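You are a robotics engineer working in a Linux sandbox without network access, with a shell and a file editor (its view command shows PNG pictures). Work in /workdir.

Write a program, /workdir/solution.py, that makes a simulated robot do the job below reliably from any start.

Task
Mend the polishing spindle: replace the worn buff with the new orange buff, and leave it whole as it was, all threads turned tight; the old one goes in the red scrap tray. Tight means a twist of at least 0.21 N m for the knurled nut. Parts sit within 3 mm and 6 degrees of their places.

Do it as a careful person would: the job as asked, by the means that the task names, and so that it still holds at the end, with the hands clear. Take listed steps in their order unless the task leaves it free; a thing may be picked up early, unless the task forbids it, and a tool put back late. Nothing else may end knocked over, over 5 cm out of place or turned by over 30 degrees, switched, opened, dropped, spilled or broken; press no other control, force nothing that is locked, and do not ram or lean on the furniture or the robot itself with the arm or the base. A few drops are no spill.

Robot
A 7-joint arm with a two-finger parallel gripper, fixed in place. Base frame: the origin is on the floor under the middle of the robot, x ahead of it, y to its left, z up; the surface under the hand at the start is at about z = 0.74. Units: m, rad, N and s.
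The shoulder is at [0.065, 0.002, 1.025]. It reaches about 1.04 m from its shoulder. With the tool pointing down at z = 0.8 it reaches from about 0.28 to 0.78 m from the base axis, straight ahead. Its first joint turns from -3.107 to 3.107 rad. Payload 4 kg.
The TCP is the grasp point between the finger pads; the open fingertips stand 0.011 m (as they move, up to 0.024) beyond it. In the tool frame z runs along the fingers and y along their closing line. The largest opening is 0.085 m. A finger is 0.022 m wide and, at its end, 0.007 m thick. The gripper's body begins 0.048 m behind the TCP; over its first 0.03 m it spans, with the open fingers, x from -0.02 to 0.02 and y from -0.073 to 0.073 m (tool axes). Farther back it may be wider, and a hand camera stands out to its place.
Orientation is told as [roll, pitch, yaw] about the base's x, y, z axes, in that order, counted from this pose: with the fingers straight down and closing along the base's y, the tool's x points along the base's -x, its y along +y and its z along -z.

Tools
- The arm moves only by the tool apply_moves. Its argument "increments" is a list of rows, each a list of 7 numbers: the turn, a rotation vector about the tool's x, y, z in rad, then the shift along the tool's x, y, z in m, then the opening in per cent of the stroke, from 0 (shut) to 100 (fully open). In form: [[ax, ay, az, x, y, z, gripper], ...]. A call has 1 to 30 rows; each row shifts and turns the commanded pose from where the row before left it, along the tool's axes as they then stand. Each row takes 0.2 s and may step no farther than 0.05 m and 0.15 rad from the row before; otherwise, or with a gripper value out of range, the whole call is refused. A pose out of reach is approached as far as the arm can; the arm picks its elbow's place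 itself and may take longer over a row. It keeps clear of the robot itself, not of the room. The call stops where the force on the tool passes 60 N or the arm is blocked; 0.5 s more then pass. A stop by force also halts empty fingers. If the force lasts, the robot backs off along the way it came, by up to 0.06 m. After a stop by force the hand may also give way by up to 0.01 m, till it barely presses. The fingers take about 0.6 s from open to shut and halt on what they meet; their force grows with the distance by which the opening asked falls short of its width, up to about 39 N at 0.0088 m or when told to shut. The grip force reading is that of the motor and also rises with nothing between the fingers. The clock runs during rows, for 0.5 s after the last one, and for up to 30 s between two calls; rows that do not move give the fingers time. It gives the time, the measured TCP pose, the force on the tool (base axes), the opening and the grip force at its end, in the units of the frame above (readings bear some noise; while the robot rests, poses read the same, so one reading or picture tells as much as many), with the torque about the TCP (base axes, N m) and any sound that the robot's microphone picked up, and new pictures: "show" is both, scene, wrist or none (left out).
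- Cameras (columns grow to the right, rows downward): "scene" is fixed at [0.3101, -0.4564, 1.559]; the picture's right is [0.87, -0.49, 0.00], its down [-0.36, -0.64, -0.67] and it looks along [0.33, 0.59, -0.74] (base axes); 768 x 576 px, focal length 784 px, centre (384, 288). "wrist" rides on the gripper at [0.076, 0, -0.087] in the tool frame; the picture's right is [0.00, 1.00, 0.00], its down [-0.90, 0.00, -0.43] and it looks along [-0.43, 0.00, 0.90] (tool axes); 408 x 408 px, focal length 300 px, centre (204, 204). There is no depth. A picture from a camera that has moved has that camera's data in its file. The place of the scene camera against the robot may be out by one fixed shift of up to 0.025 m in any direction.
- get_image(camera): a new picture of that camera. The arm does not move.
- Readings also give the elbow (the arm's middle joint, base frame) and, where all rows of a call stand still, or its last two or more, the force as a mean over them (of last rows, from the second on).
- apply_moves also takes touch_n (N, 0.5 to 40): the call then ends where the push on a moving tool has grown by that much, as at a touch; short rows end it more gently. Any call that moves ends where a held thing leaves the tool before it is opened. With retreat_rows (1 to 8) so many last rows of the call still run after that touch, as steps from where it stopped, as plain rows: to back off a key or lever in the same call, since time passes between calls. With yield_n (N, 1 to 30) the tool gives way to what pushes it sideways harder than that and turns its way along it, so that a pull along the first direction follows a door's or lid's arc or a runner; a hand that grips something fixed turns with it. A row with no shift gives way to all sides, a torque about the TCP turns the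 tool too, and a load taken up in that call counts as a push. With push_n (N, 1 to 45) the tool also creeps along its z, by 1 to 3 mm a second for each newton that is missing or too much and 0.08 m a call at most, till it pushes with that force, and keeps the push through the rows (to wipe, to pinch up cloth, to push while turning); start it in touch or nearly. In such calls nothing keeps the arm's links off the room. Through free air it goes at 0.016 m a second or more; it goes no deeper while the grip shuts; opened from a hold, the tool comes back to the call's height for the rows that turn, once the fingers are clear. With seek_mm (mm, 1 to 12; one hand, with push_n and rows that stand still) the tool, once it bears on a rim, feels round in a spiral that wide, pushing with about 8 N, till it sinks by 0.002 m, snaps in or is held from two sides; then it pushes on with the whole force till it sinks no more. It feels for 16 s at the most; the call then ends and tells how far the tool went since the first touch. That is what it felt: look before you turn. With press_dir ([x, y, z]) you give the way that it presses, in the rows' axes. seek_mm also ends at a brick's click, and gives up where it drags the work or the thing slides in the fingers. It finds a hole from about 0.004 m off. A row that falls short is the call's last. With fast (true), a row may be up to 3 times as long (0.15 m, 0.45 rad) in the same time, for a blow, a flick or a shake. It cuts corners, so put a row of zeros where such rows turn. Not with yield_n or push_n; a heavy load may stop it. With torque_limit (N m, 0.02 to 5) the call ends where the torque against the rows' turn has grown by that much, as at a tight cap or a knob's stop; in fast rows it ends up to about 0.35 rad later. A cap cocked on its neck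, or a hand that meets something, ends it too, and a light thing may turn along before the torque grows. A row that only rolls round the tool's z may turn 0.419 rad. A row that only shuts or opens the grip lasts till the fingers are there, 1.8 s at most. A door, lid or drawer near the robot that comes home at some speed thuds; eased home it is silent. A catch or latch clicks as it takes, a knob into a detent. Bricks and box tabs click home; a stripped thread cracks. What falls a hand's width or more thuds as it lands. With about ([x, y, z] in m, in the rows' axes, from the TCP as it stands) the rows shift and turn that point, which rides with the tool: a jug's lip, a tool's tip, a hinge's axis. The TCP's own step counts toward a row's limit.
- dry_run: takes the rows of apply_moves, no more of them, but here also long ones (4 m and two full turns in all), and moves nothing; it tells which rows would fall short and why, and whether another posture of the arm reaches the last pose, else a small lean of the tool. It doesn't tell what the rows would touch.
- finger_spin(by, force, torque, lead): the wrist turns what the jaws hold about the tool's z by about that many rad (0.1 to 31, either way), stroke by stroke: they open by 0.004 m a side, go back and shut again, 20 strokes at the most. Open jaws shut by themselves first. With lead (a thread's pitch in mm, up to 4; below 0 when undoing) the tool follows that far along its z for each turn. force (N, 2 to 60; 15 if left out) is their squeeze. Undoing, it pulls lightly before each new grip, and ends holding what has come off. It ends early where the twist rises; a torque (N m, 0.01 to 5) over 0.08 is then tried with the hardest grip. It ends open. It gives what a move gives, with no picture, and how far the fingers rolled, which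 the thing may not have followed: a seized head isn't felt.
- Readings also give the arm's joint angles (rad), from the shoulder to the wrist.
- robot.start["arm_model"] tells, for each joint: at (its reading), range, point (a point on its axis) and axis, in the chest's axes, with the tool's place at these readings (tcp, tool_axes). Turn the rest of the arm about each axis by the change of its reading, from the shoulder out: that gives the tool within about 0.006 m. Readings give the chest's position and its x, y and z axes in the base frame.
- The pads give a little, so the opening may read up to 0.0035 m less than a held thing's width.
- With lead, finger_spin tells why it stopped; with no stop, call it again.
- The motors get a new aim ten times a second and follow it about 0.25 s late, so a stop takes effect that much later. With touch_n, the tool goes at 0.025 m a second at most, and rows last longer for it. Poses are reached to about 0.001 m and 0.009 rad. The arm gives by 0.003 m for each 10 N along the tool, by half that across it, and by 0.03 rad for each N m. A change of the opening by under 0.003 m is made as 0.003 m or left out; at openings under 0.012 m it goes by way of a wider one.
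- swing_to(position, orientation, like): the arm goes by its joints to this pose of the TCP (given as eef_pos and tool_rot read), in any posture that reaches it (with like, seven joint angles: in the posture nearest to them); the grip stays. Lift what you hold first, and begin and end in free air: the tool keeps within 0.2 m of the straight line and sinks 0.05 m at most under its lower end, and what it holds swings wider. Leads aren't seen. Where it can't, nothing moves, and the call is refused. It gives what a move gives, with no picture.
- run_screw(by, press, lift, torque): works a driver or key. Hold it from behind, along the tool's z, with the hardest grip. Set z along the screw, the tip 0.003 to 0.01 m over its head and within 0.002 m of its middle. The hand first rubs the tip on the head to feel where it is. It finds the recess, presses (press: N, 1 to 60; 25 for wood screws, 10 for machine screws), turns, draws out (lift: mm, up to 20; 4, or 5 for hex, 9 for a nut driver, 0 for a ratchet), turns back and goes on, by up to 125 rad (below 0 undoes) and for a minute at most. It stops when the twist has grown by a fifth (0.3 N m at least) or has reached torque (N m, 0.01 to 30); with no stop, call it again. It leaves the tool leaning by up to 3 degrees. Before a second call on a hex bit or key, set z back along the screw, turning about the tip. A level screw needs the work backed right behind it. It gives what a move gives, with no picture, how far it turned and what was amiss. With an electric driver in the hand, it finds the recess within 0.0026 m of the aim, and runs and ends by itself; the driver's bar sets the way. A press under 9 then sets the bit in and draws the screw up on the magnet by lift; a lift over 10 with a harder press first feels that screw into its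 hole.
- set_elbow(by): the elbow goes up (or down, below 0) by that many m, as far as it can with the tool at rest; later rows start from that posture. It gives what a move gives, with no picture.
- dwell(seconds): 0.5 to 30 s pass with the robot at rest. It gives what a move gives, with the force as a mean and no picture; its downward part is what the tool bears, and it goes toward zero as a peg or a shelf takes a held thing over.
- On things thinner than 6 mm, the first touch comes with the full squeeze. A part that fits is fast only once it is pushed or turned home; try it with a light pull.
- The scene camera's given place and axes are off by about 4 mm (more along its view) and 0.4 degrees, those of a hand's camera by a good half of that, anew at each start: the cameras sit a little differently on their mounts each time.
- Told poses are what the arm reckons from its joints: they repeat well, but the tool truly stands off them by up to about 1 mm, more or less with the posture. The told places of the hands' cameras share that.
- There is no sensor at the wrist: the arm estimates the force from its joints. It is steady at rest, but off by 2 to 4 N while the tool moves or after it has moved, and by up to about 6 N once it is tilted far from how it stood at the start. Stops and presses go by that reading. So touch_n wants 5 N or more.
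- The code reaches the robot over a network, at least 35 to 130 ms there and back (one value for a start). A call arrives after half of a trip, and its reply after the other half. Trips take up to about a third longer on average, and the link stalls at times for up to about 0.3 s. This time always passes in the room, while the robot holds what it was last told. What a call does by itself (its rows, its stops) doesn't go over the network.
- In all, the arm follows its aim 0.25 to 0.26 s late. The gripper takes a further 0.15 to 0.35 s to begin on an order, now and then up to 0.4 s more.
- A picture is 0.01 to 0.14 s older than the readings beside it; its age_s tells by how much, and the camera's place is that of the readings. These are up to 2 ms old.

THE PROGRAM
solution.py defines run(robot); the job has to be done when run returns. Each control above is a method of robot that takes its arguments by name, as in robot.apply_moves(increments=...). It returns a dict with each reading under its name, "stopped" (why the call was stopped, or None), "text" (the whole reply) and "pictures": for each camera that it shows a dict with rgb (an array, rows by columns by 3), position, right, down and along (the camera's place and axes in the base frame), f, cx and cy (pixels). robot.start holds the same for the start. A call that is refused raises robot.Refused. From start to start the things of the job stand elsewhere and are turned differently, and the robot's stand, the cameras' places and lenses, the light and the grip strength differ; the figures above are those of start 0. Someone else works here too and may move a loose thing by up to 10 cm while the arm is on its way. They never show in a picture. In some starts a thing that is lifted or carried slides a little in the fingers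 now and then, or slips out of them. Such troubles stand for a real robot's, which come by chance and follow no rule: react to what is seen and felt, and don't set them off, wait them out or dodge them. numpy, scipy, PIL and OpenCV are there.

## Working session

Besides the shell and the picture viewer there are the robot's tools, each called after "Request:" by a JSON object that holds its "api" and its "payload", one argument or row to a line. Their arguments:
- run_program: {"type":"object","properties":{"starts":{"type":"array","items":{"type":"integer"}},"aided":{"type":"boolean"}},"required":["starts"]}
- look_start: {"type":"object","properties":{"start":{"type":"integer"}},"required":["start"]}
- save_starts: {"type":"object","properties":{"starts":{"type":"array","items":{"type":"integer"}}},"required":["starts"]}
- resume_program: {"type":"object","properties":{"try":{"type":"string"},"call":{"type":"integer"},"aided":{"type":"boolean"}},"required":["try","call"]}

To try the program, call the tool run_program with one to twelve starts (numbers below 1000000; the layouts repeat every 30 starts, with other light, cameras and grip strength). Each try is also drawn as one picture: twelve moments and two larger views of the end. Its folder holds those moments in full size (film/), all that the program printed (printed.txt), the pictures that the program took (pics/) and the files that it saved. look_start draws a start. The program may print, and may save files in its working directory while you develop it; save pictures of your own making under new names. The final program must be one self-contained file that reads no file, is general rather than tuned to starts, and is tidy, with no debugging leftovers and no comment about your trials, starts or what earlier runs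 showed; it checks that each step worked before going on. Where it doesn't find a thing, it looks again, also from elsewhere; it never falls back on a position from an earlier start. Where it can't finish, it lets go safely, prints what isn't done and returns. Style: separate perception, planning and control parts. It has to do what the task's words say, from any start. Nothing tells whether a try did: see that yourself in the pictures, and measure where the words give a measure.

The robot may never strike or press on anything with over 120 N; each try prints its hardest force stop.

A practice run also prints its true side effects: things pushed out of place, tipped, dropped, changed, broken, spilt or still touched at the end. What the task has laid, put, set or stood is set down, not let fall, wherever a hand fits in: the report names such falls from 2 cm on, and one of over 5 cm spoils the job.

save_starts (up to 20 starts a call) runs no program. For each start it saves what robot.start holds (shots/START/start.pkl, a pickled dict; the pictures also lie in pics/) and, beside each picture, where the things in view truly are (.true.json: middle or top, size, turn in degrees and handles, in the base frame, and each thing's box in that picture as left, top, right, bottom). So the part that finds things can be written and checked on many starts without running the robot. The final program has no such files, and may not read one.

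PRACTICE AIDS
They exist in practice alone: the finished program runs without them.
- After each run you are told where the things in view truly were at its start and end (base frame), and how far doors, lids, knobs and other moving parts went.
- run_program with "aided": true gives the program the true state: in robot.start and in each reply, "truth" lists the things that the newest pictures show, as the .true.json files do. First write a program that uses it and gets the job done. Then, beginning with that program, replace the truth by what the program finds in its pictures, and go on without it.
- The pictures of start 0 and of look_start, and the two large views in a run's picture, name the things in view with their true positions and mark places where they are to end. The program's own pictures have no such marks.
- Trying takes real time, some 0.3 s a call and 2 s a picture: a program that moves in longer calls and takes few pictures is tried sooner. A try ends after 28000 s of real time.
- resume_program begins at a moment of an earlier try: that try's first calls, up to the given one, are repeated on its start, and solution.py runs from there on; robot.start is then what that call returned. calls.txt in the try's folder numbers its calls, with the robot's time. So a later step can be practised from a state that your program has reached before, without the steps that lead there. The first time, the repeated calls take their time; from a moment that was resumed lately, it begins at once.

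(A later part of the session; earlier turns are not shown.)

View /workdir/dev/z0.png

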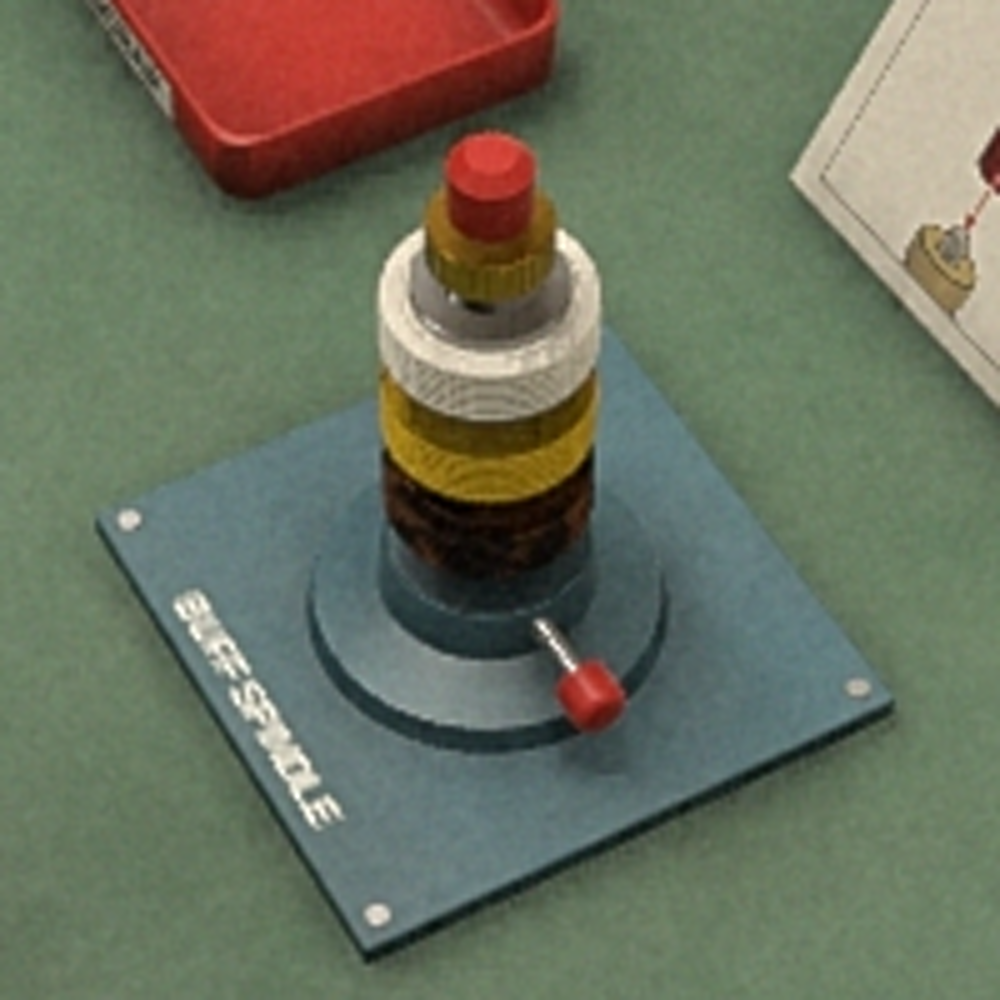

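View /workdir/dev/z1.png

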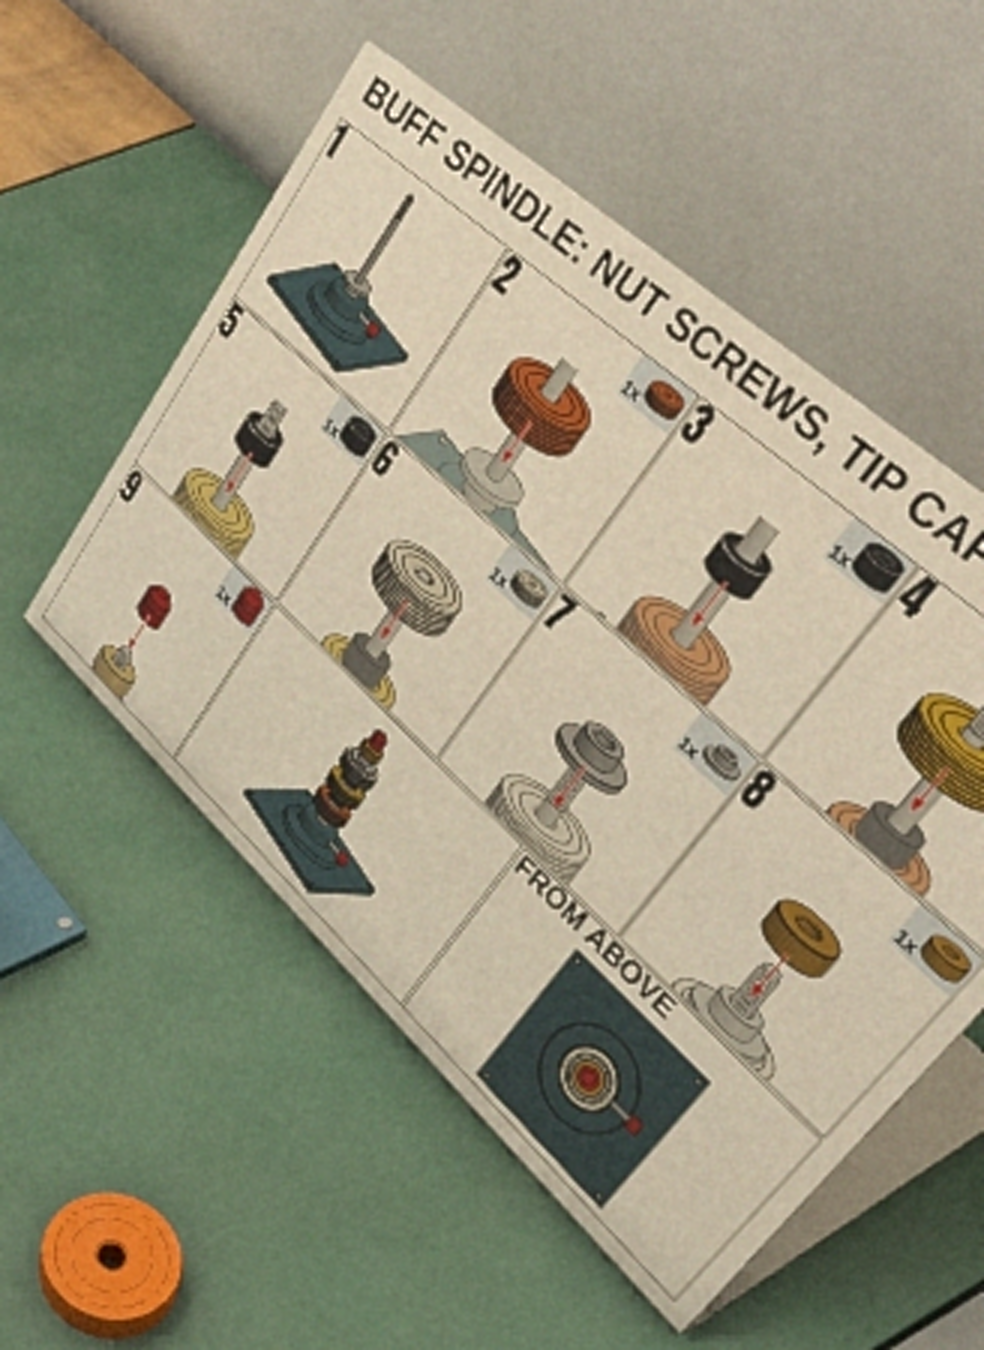

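View /workdir/dev/m0.png

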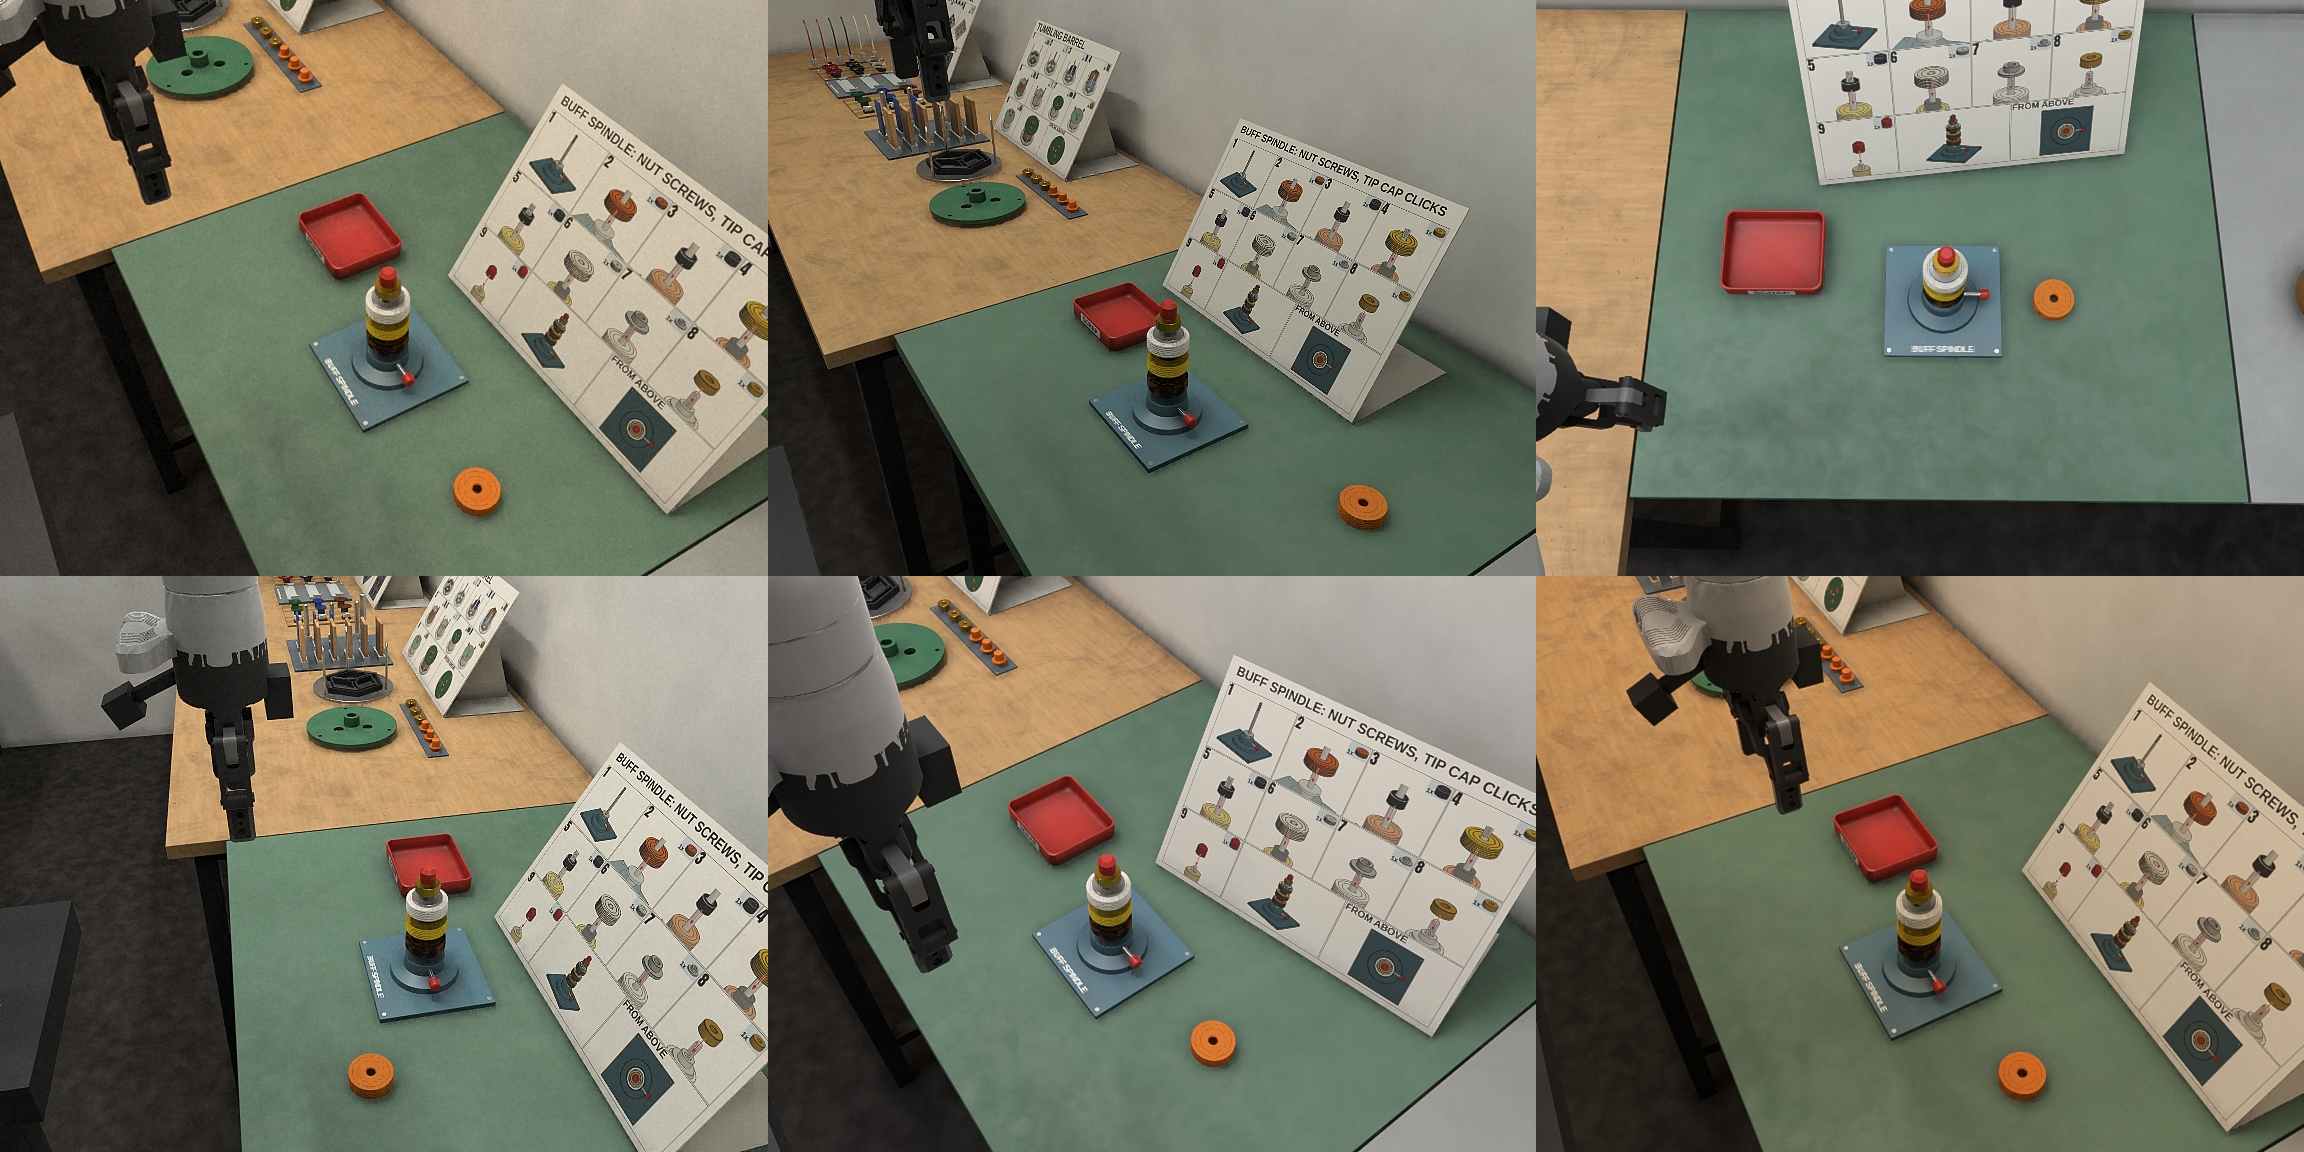

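View /workdir/dev/m1.png

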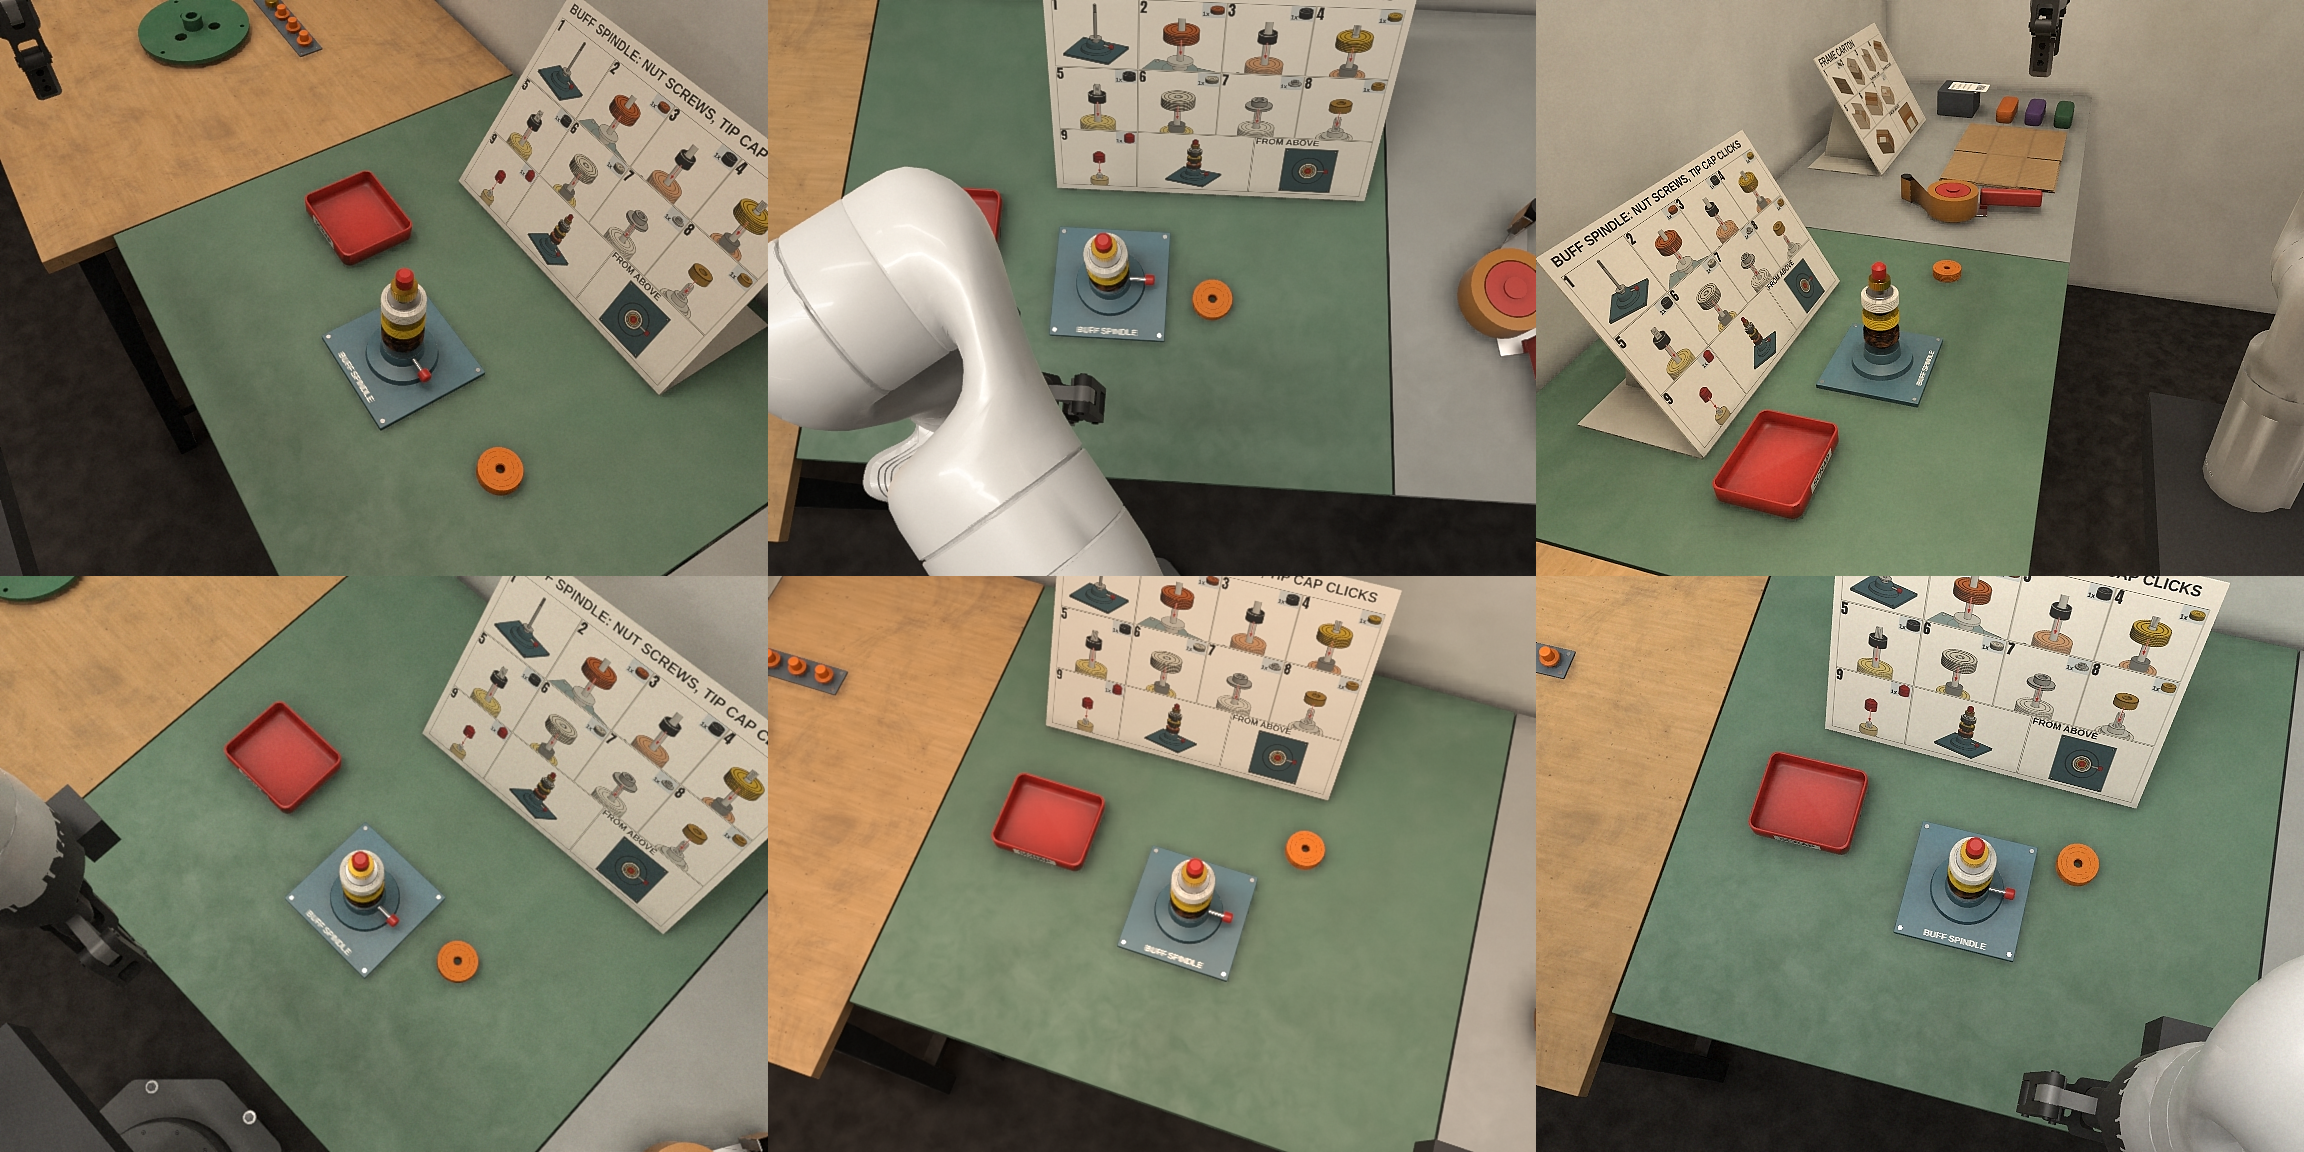

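View /workdir/dev/m2.png

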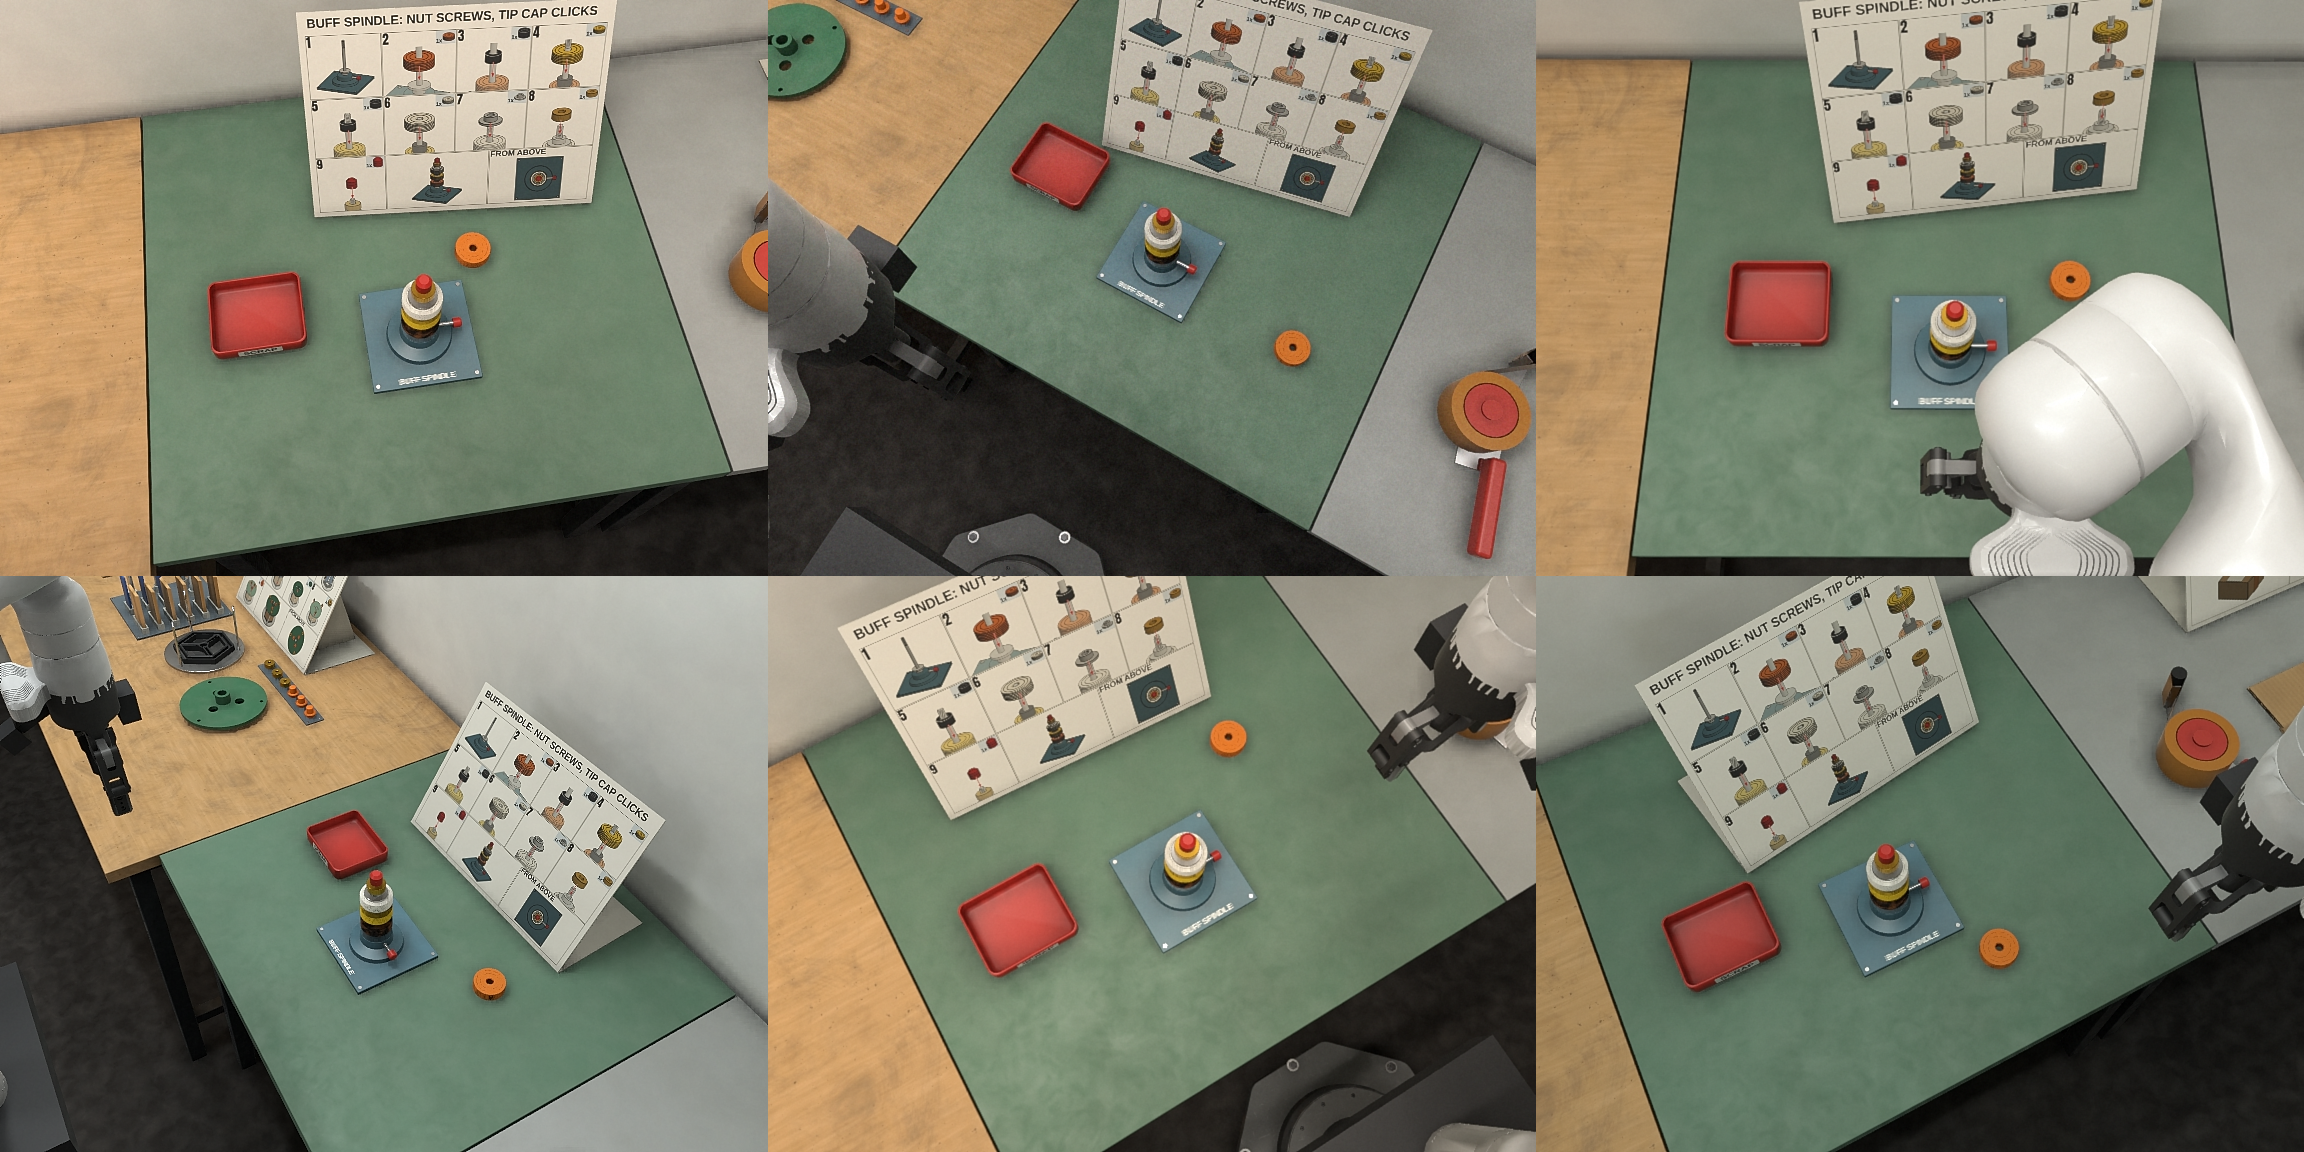

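View /workdir/dev/m3.png

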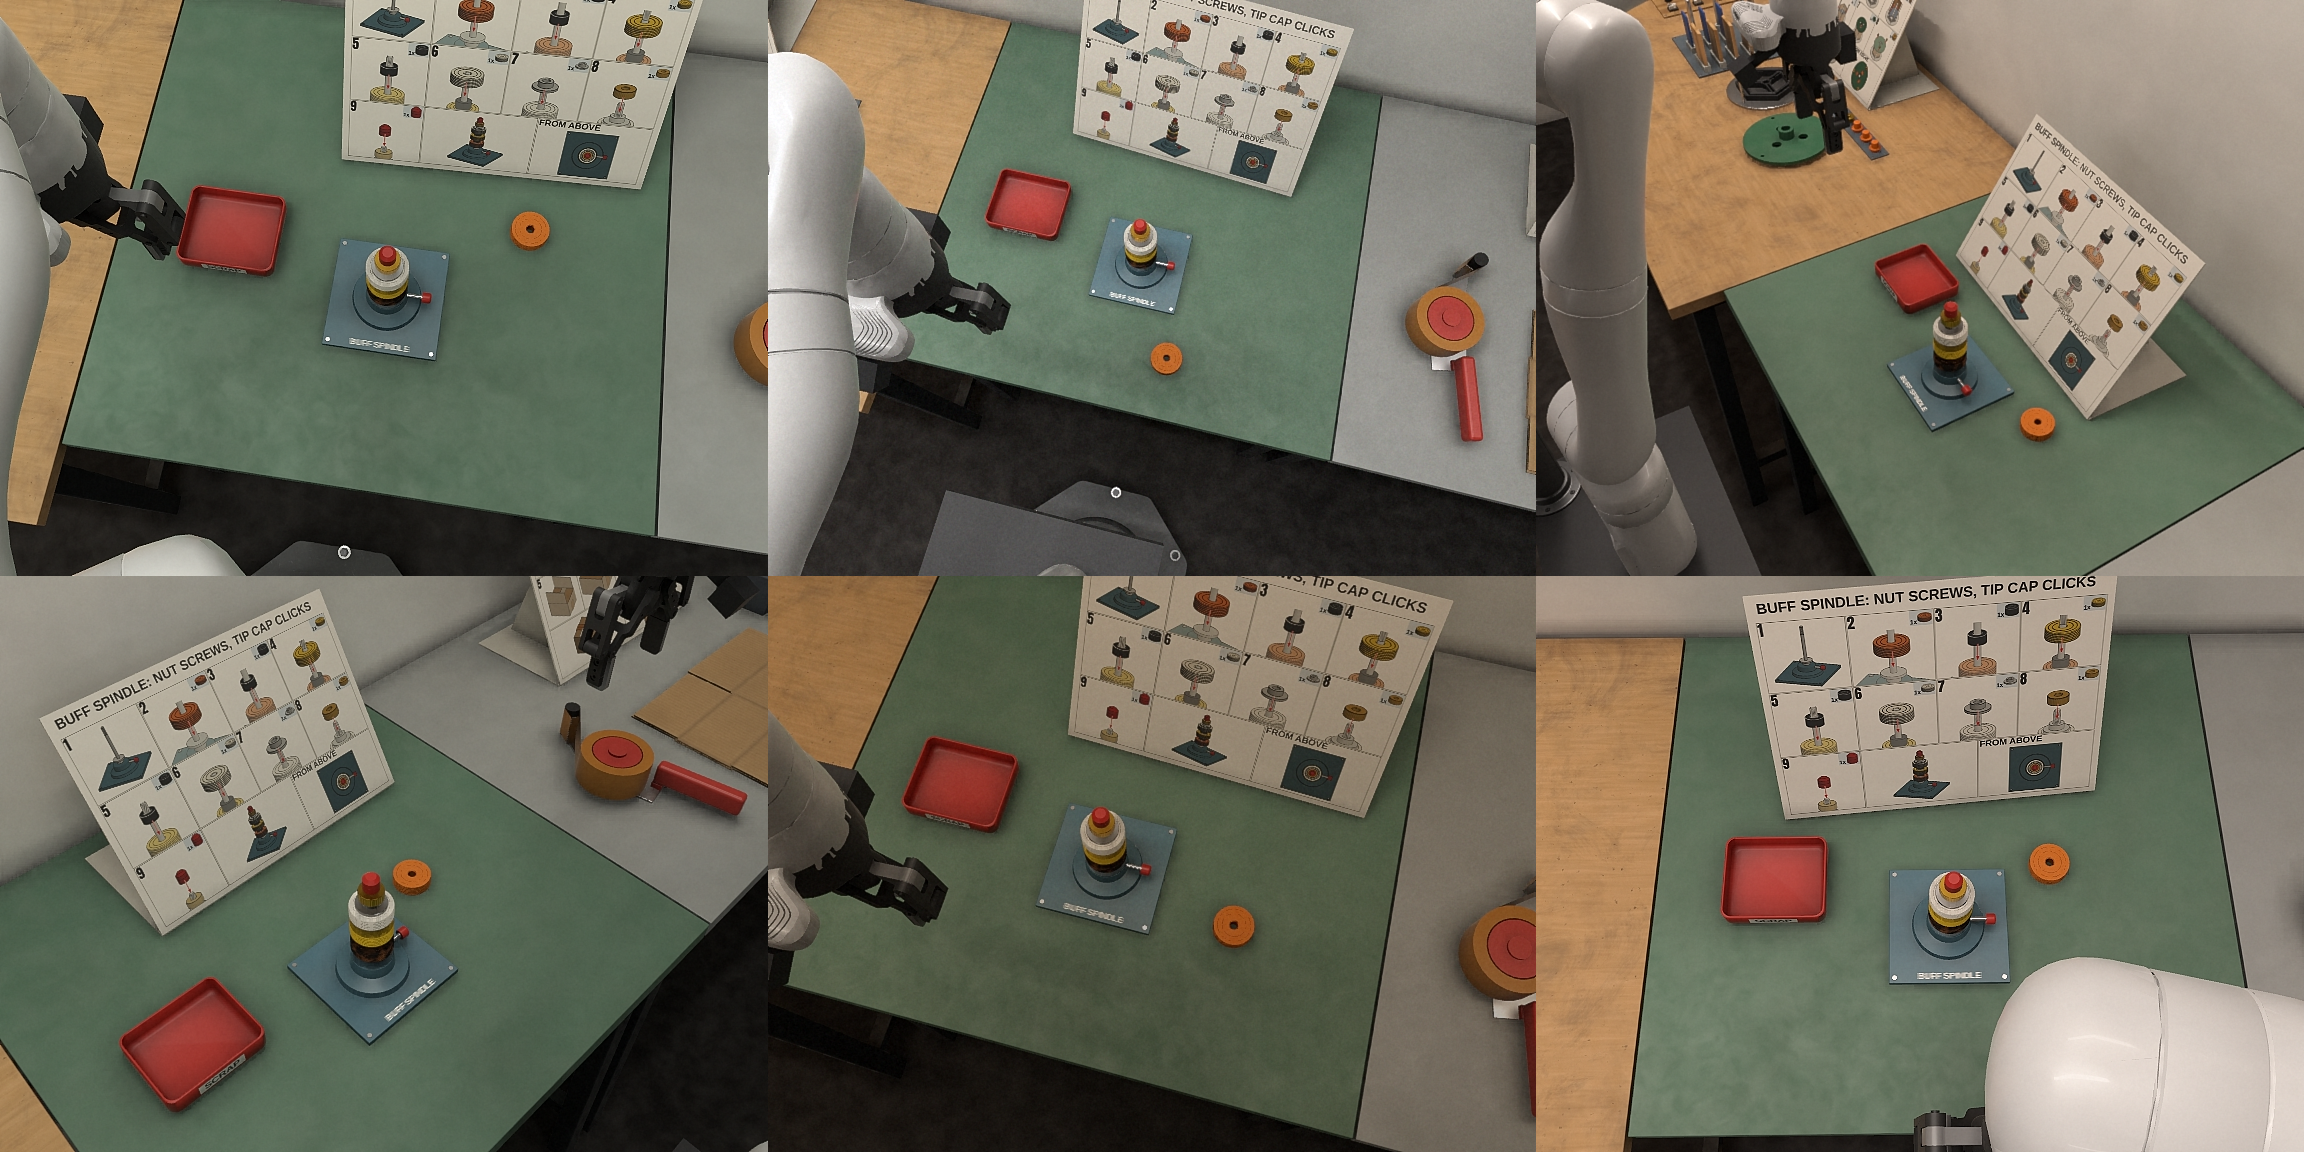

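View /workdir/dev/m4.png

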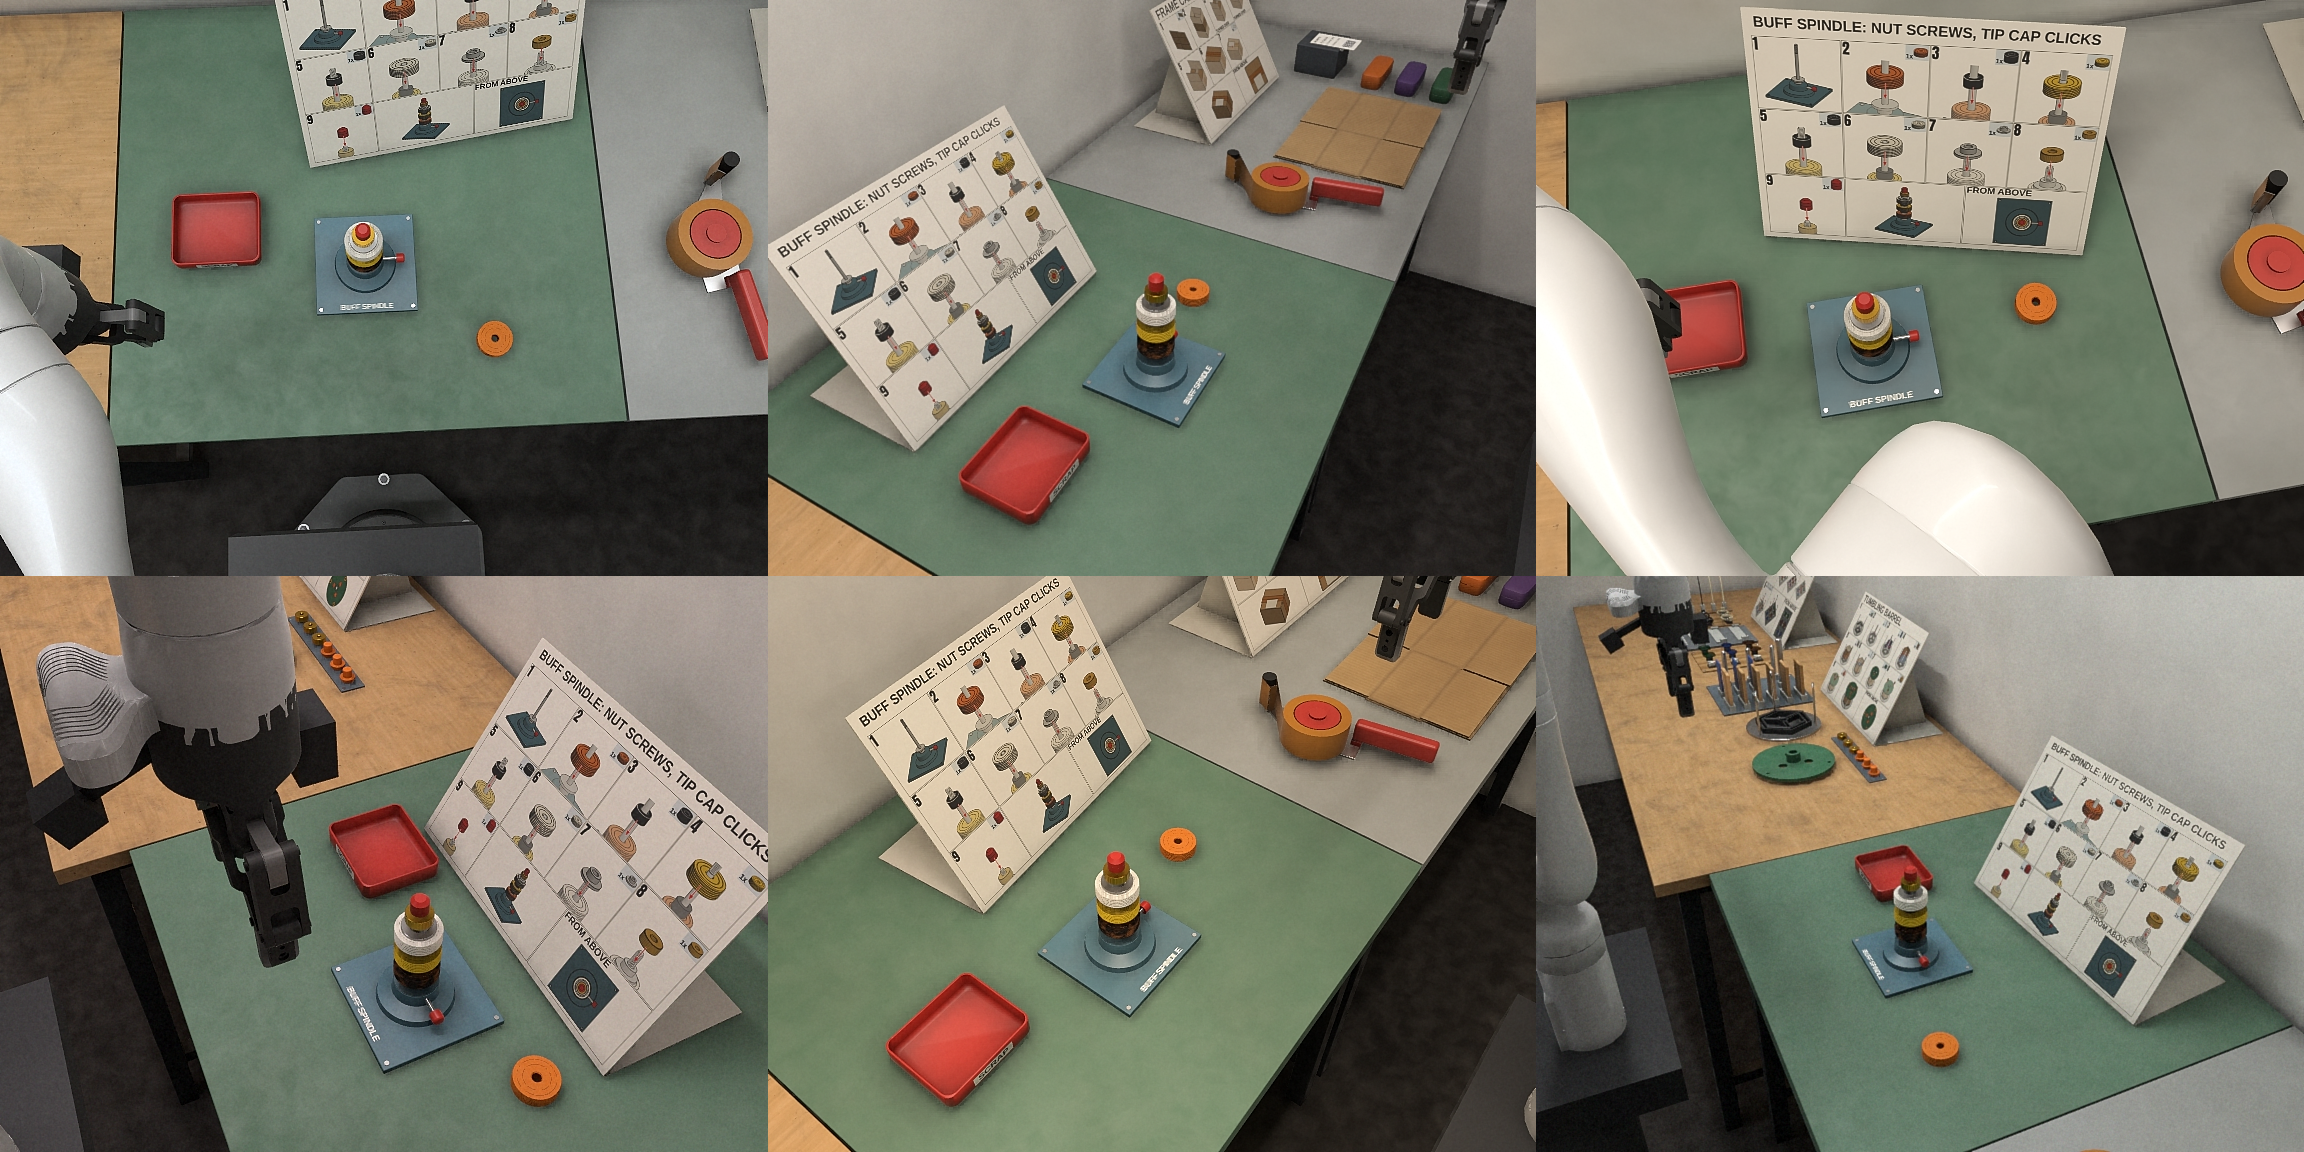

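```bash
cd /workdir && cat > dev/base.py <<'EOF'
import numpy as np, cv2, pickle, time
from scipy.spatial.transform import Rotation as Rot
R0 = np.diag([-1., 1., -1.])
def rot_of(rpy): return Rot.from_euler('xyz', rpy).as_matrix() @ R0
def rpy_of(R): return Rot.from_matrix(R @ R0.T).as_euler('xyz')
def Rz(a): return Rot.from_euler('z', a).as_matrix()
def Ry(a): return Rot.from_euler('y', a).as_matrix()
class A:
    def __init__(s, robot):
        s.r = robot; s.last = robot.start; s.g = 100; s.log = []
    @property
    def p(s): return np.array(s.last['eef_pos'])
    @property
    def R(s): return rot_of(s.last['tool_rot'])
    def take(s, rep, tag=''):
        s.last = rep
        print('##', tag, '|', ' | '.join(l for l in rep['text'].split('\n') if not l.startswith(('chest', 'elbow'))))
        s.log.append((tag, rep))
        return rep
    def rows(s, p, R=None, g=None, step=0.04, astep=0.14):
        p0, Ra = s.p, s.R
        R = Ra if R is None else R
        g = s.g if g is None else g
        s.g = g
        w = Rot.from_matrix(Ra.T @ R).as_rotvec(); d = np.array(p) - p0
        n = max(1, int(np.ceil(max(np.linalg.norm(d) / step, np.linalg.norm(w) / astep))))
        out = []; Rc = Ra
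        for i in range(n):
            out.append([*(w / n), *(Rc.T @ d / n), g]); Rc = Rc @ Rot.from_rotvec(w / n).as_matrix()
        return [[float(v) for v in r] for r in out]
    def go(s, p, R=None, g=None, step=0.04, tag='', **kw):
        rows = s.rows(p, R, g, step)
        while rows:
            rep = s.take(s.r.apply_moves(increments=rows[:30], **kw), tag + ' go %s' % np.round(p, 4)); rows = rows[30:]
        return rep
    def grip(s, g, **kw):
        s.g = g
        return s.take(s.r.apply_moves(increments=[[0, 0, 0, 0, 0, 0, g]], **kw), 'grip %s' % g)
    def pic(s, cam='wrist', tag=''):
        rep = s.r.get_image(camera=cam); s.log.append((tag, rep)); return rep
    def save(s, name='log.pkl'):
        pickle.dump(s.log, open(name, 'wb'))
def truth(rep, name):
    for t in rep['truth']:
        if t['name'] == name: return t
EOF
cat dev/base.py > solution.py; cat >> solution.py <<'EOF'
def run(robot):
    a = A(robot)
    print([k for k in robot.start], dir(robot))
    print(robot.start['truth'])
    c = np.array(truth(robot.start, 'red tip cap')['centre'])
    rep = a.go([c[0], c[1], 1.0], rot_of([0,0,0]), show='both')
    print({k: v for k, v in rep.items() if k != 'pictures'})
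    rep = a.pic(); print({k: v for k, v in rep.items() if k != 'pictures'})
    print(robot.dry_run(increments=[[0,0,0,-0.3,0,0,100]]))
    print(robot.dry_run(increments=[[0,0,0,-0.03,0,0,100]]))
    a.go([c[0], c[1], 1.0], rot_of([0,0,0]))
    a.go([c[0], c[1], 0.945], rot_of([0,0,0]), show='wrist')
    a.go([c[0], c[1], 0.945], rot_of([0,0,1.57]), show='both')
    a.go([c[0], c[1], 0.945], rot_of([0,0,3.1]), show='both')
    a.go([c[0], c[1], 0.945], rot_of([0,0,1.57]))
    a.go([c[0], c[1], 0.945], rot_of([0,0,0]), g=45)
    a.go([c[0], c[1], 0.9205], rot_of([0,0,0]), touch_n=8, show='wrist')
    a.grip(0, show='wrist')
    for i in range(6):
        a.go(a.p + [0,0,0.003])
    a.go([c[0], c[1], 0.96], show='both')
    a.go([c[0]-0.15, c[1]+0.15, 0.96])
    a.go([c[0]-0.15, c[1]+0.15, 0.775])
    a.go([c[0]-0.15, c[1]+0.15, 0.76], touch_n=6, step=0.002, show='wrist')
    a.grip(45, show='wrist')
    a.go([c[0]-0.15, c[1]+0.15, 0.96])
    a.go([c[0], c[1], 0.945], rot_of([0,0,0]), g=55, show='both')
    a.go([c[0], c[1], 0.906], rot_of([0,0,0]), touch_n=8, show='wrist')
    a.save()
EOF
```

```text
(no output)
```

Request:
{"api": "run_program", "payload": {
  "starts": [0],
  "aided": true
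}}

```text
start 0: the program ran to its end; ended at 31 s after 26 calls; force stops 0; side effects: none; picture: runs/003_start0/film.png
truly, at the start (base frame, m): new orange buff middle [0.593, -0.147, 0.748], turned 118.0 degrees; yellow buff middle [0.595, 0.06, 0.83], turned -90.0 degrees; white buff middle [0.595, 0.06, 0.86], turned -90.0 degrees; steel flange middle [0.595, 0.06, 0.874], turned -90.0 degrees; knurled nut middle [0.595, 0.06, 0.887], turned -90.0 degrees; red tip cap middle [0.595, 0.06, 0.905], turned -90.0 degrees; worn buff middle [0.595, 0.06, 0.8], turned -90.0 degrees; red scrap tray top [0.655, 0.28, 0.744], turned -90.0 degrees
truly, at the end (base frame, m): new orange buff middle [0.593, -0.147, 0.748], turned 118.0 degrees; yellow buff middle [0.595, 0.06, 0.83], turned -90.0 degrees; white buff middle [0.595, 0.06, 0.86], turned -90.0 degrees; steel flange middle [0.595, 0.06, 0.874], turned -90.0 degrees; knurled nut middle [0.595, 0.06, 0.887], turned -90.0 degrees; worn buff middle [0.595, 0.06, 0.8], turned -90.0 degrees; scrap tray middle [0.655, 0.28, 0.754], turned -90.0 degrees; leaflet middle [0.848, -0.055, 0.873], turned -87.0 degrees
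| eef_pos: [0.4455, 0.2104, 0.9598] | tool_rot: [0.004, -0.005, 0.007] | contact_force: [3.0, -0.4, -0.9] | torque: [0.07, 0.34, 0.03] | finger_gap: 0.02 | finger_force: 38.8 | joint angles: [2.82, -1.016, 1.45, 1.693, 1.009, 1.604, 1.733] | joints allow a turn about the tool's z of: [5.411, -1.396]
##  go [0.445 0.21  0.775] | t: 21.6 | eef_pos: [0.4444, 0.2099, 0.7749] | tool_rot: [0.005, -0.005, 0.007] | contact_force: [1.6, -1.3, -0.1] | torque: [0.26, 0.23, 0.02] | finger_gap: 0.02 | finger_force: 38.6 | joint angles: [2.861, -1.286, 1.716, 1.915, 1.351, 1.339, 1.559] | joints allow a turn about the tool's z of: [4.887, -1.571]
##  go [0.445 0.21  0.76 ] | t: 23.6 | eef_pos: [0.4452, 0.2101, 0.7657] | tool_rot: [0.004, -0.005, 0.007] | contact_force: [2.7, -0.8, 0.9] | torque: [0.2, 0.45, 0.08] | finger_gap: 0.02 | finger_force: 39.1 | joint angles: [2.866, -1.3, 1.731, 1.916, 1.372, 1.328, 1.553] | joints allow a turn about the tool's z of: [4.887, -1.571] | stopped in row 7: the force on the tool changed by as much as was asked; the commanded pose now lies on the row's line, as far along as the tool got
## grip 45 | t: 24.8 | eef_pos: [0.4452, 0.2101, 0.7657] | tool_rot: [0.004, -0.005, 0.007] | contact_force: [2.5, -0.7, 0.5] | mean force: [2.63, -0.83, 0.63] | torque: [0.2, 0.43, 0.09] | finger_gap: 0.038 | finger_force: 0.1 | joint angles: [2.866, -1.3, 1.731, 1.916, 1.372, 1.328, 1.553] | joints allow a turn about the tool's z of: [4.887, -1.571]
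##  go [0.445 0.21  0.96 ] | t: 26.3 | eef_pos: [0.4454, 0.2097, 0.96] | tool_rot: [0.005, -0.007, 0.007] | contact_force: [1.1, -0.7, -2.5] | torque: [0.06, 0.23, 0.03] | finger_gap: 0.038 | finger_force: 0.0 | joint angles: [2.815, -1.009, 1.454, 1.696, 1.005, 1.595, 1.735] | joints allow a turn about the tool's z of: [5.411, -1.396]
##  go [0.595 0.06  0.945] | t: 28.9 | eef_pos: [0.5941, 0.0602, 0.9458] | tool_rot: [-0.002, -0.002, -0.002] | contact_force: [0.5, -0.1, -1.1] | torque: [0.02, 0.11, 0.13] | finger_gap: 0.0467 | finger_force: 0.0 | joint angles: [2.623, -1.145, 1.511, 1.347, 1.168, 1.716, 2.269] | joints allow a turn about the tool's z of: [5.934, -0.873]
##  go [0.595 0.06  0.906] | t: 31.0 | eef_pos: [0.5949, 0.0606, 0.905] | tool_rot: [0.002, 0.007, 0.0] | contact_force: [1.3, -0.5, -0.3] | torque: [0.07, 0.13, -0.03] | finger_gap: 0.0467 | finger_force: 0.2 | joint angles: [2.616, -1.213, 1.529, 1.401, 1.216, 1.67, 2.239] | joints allow a turn about the tool's z of: [5.934, -0.873]
```

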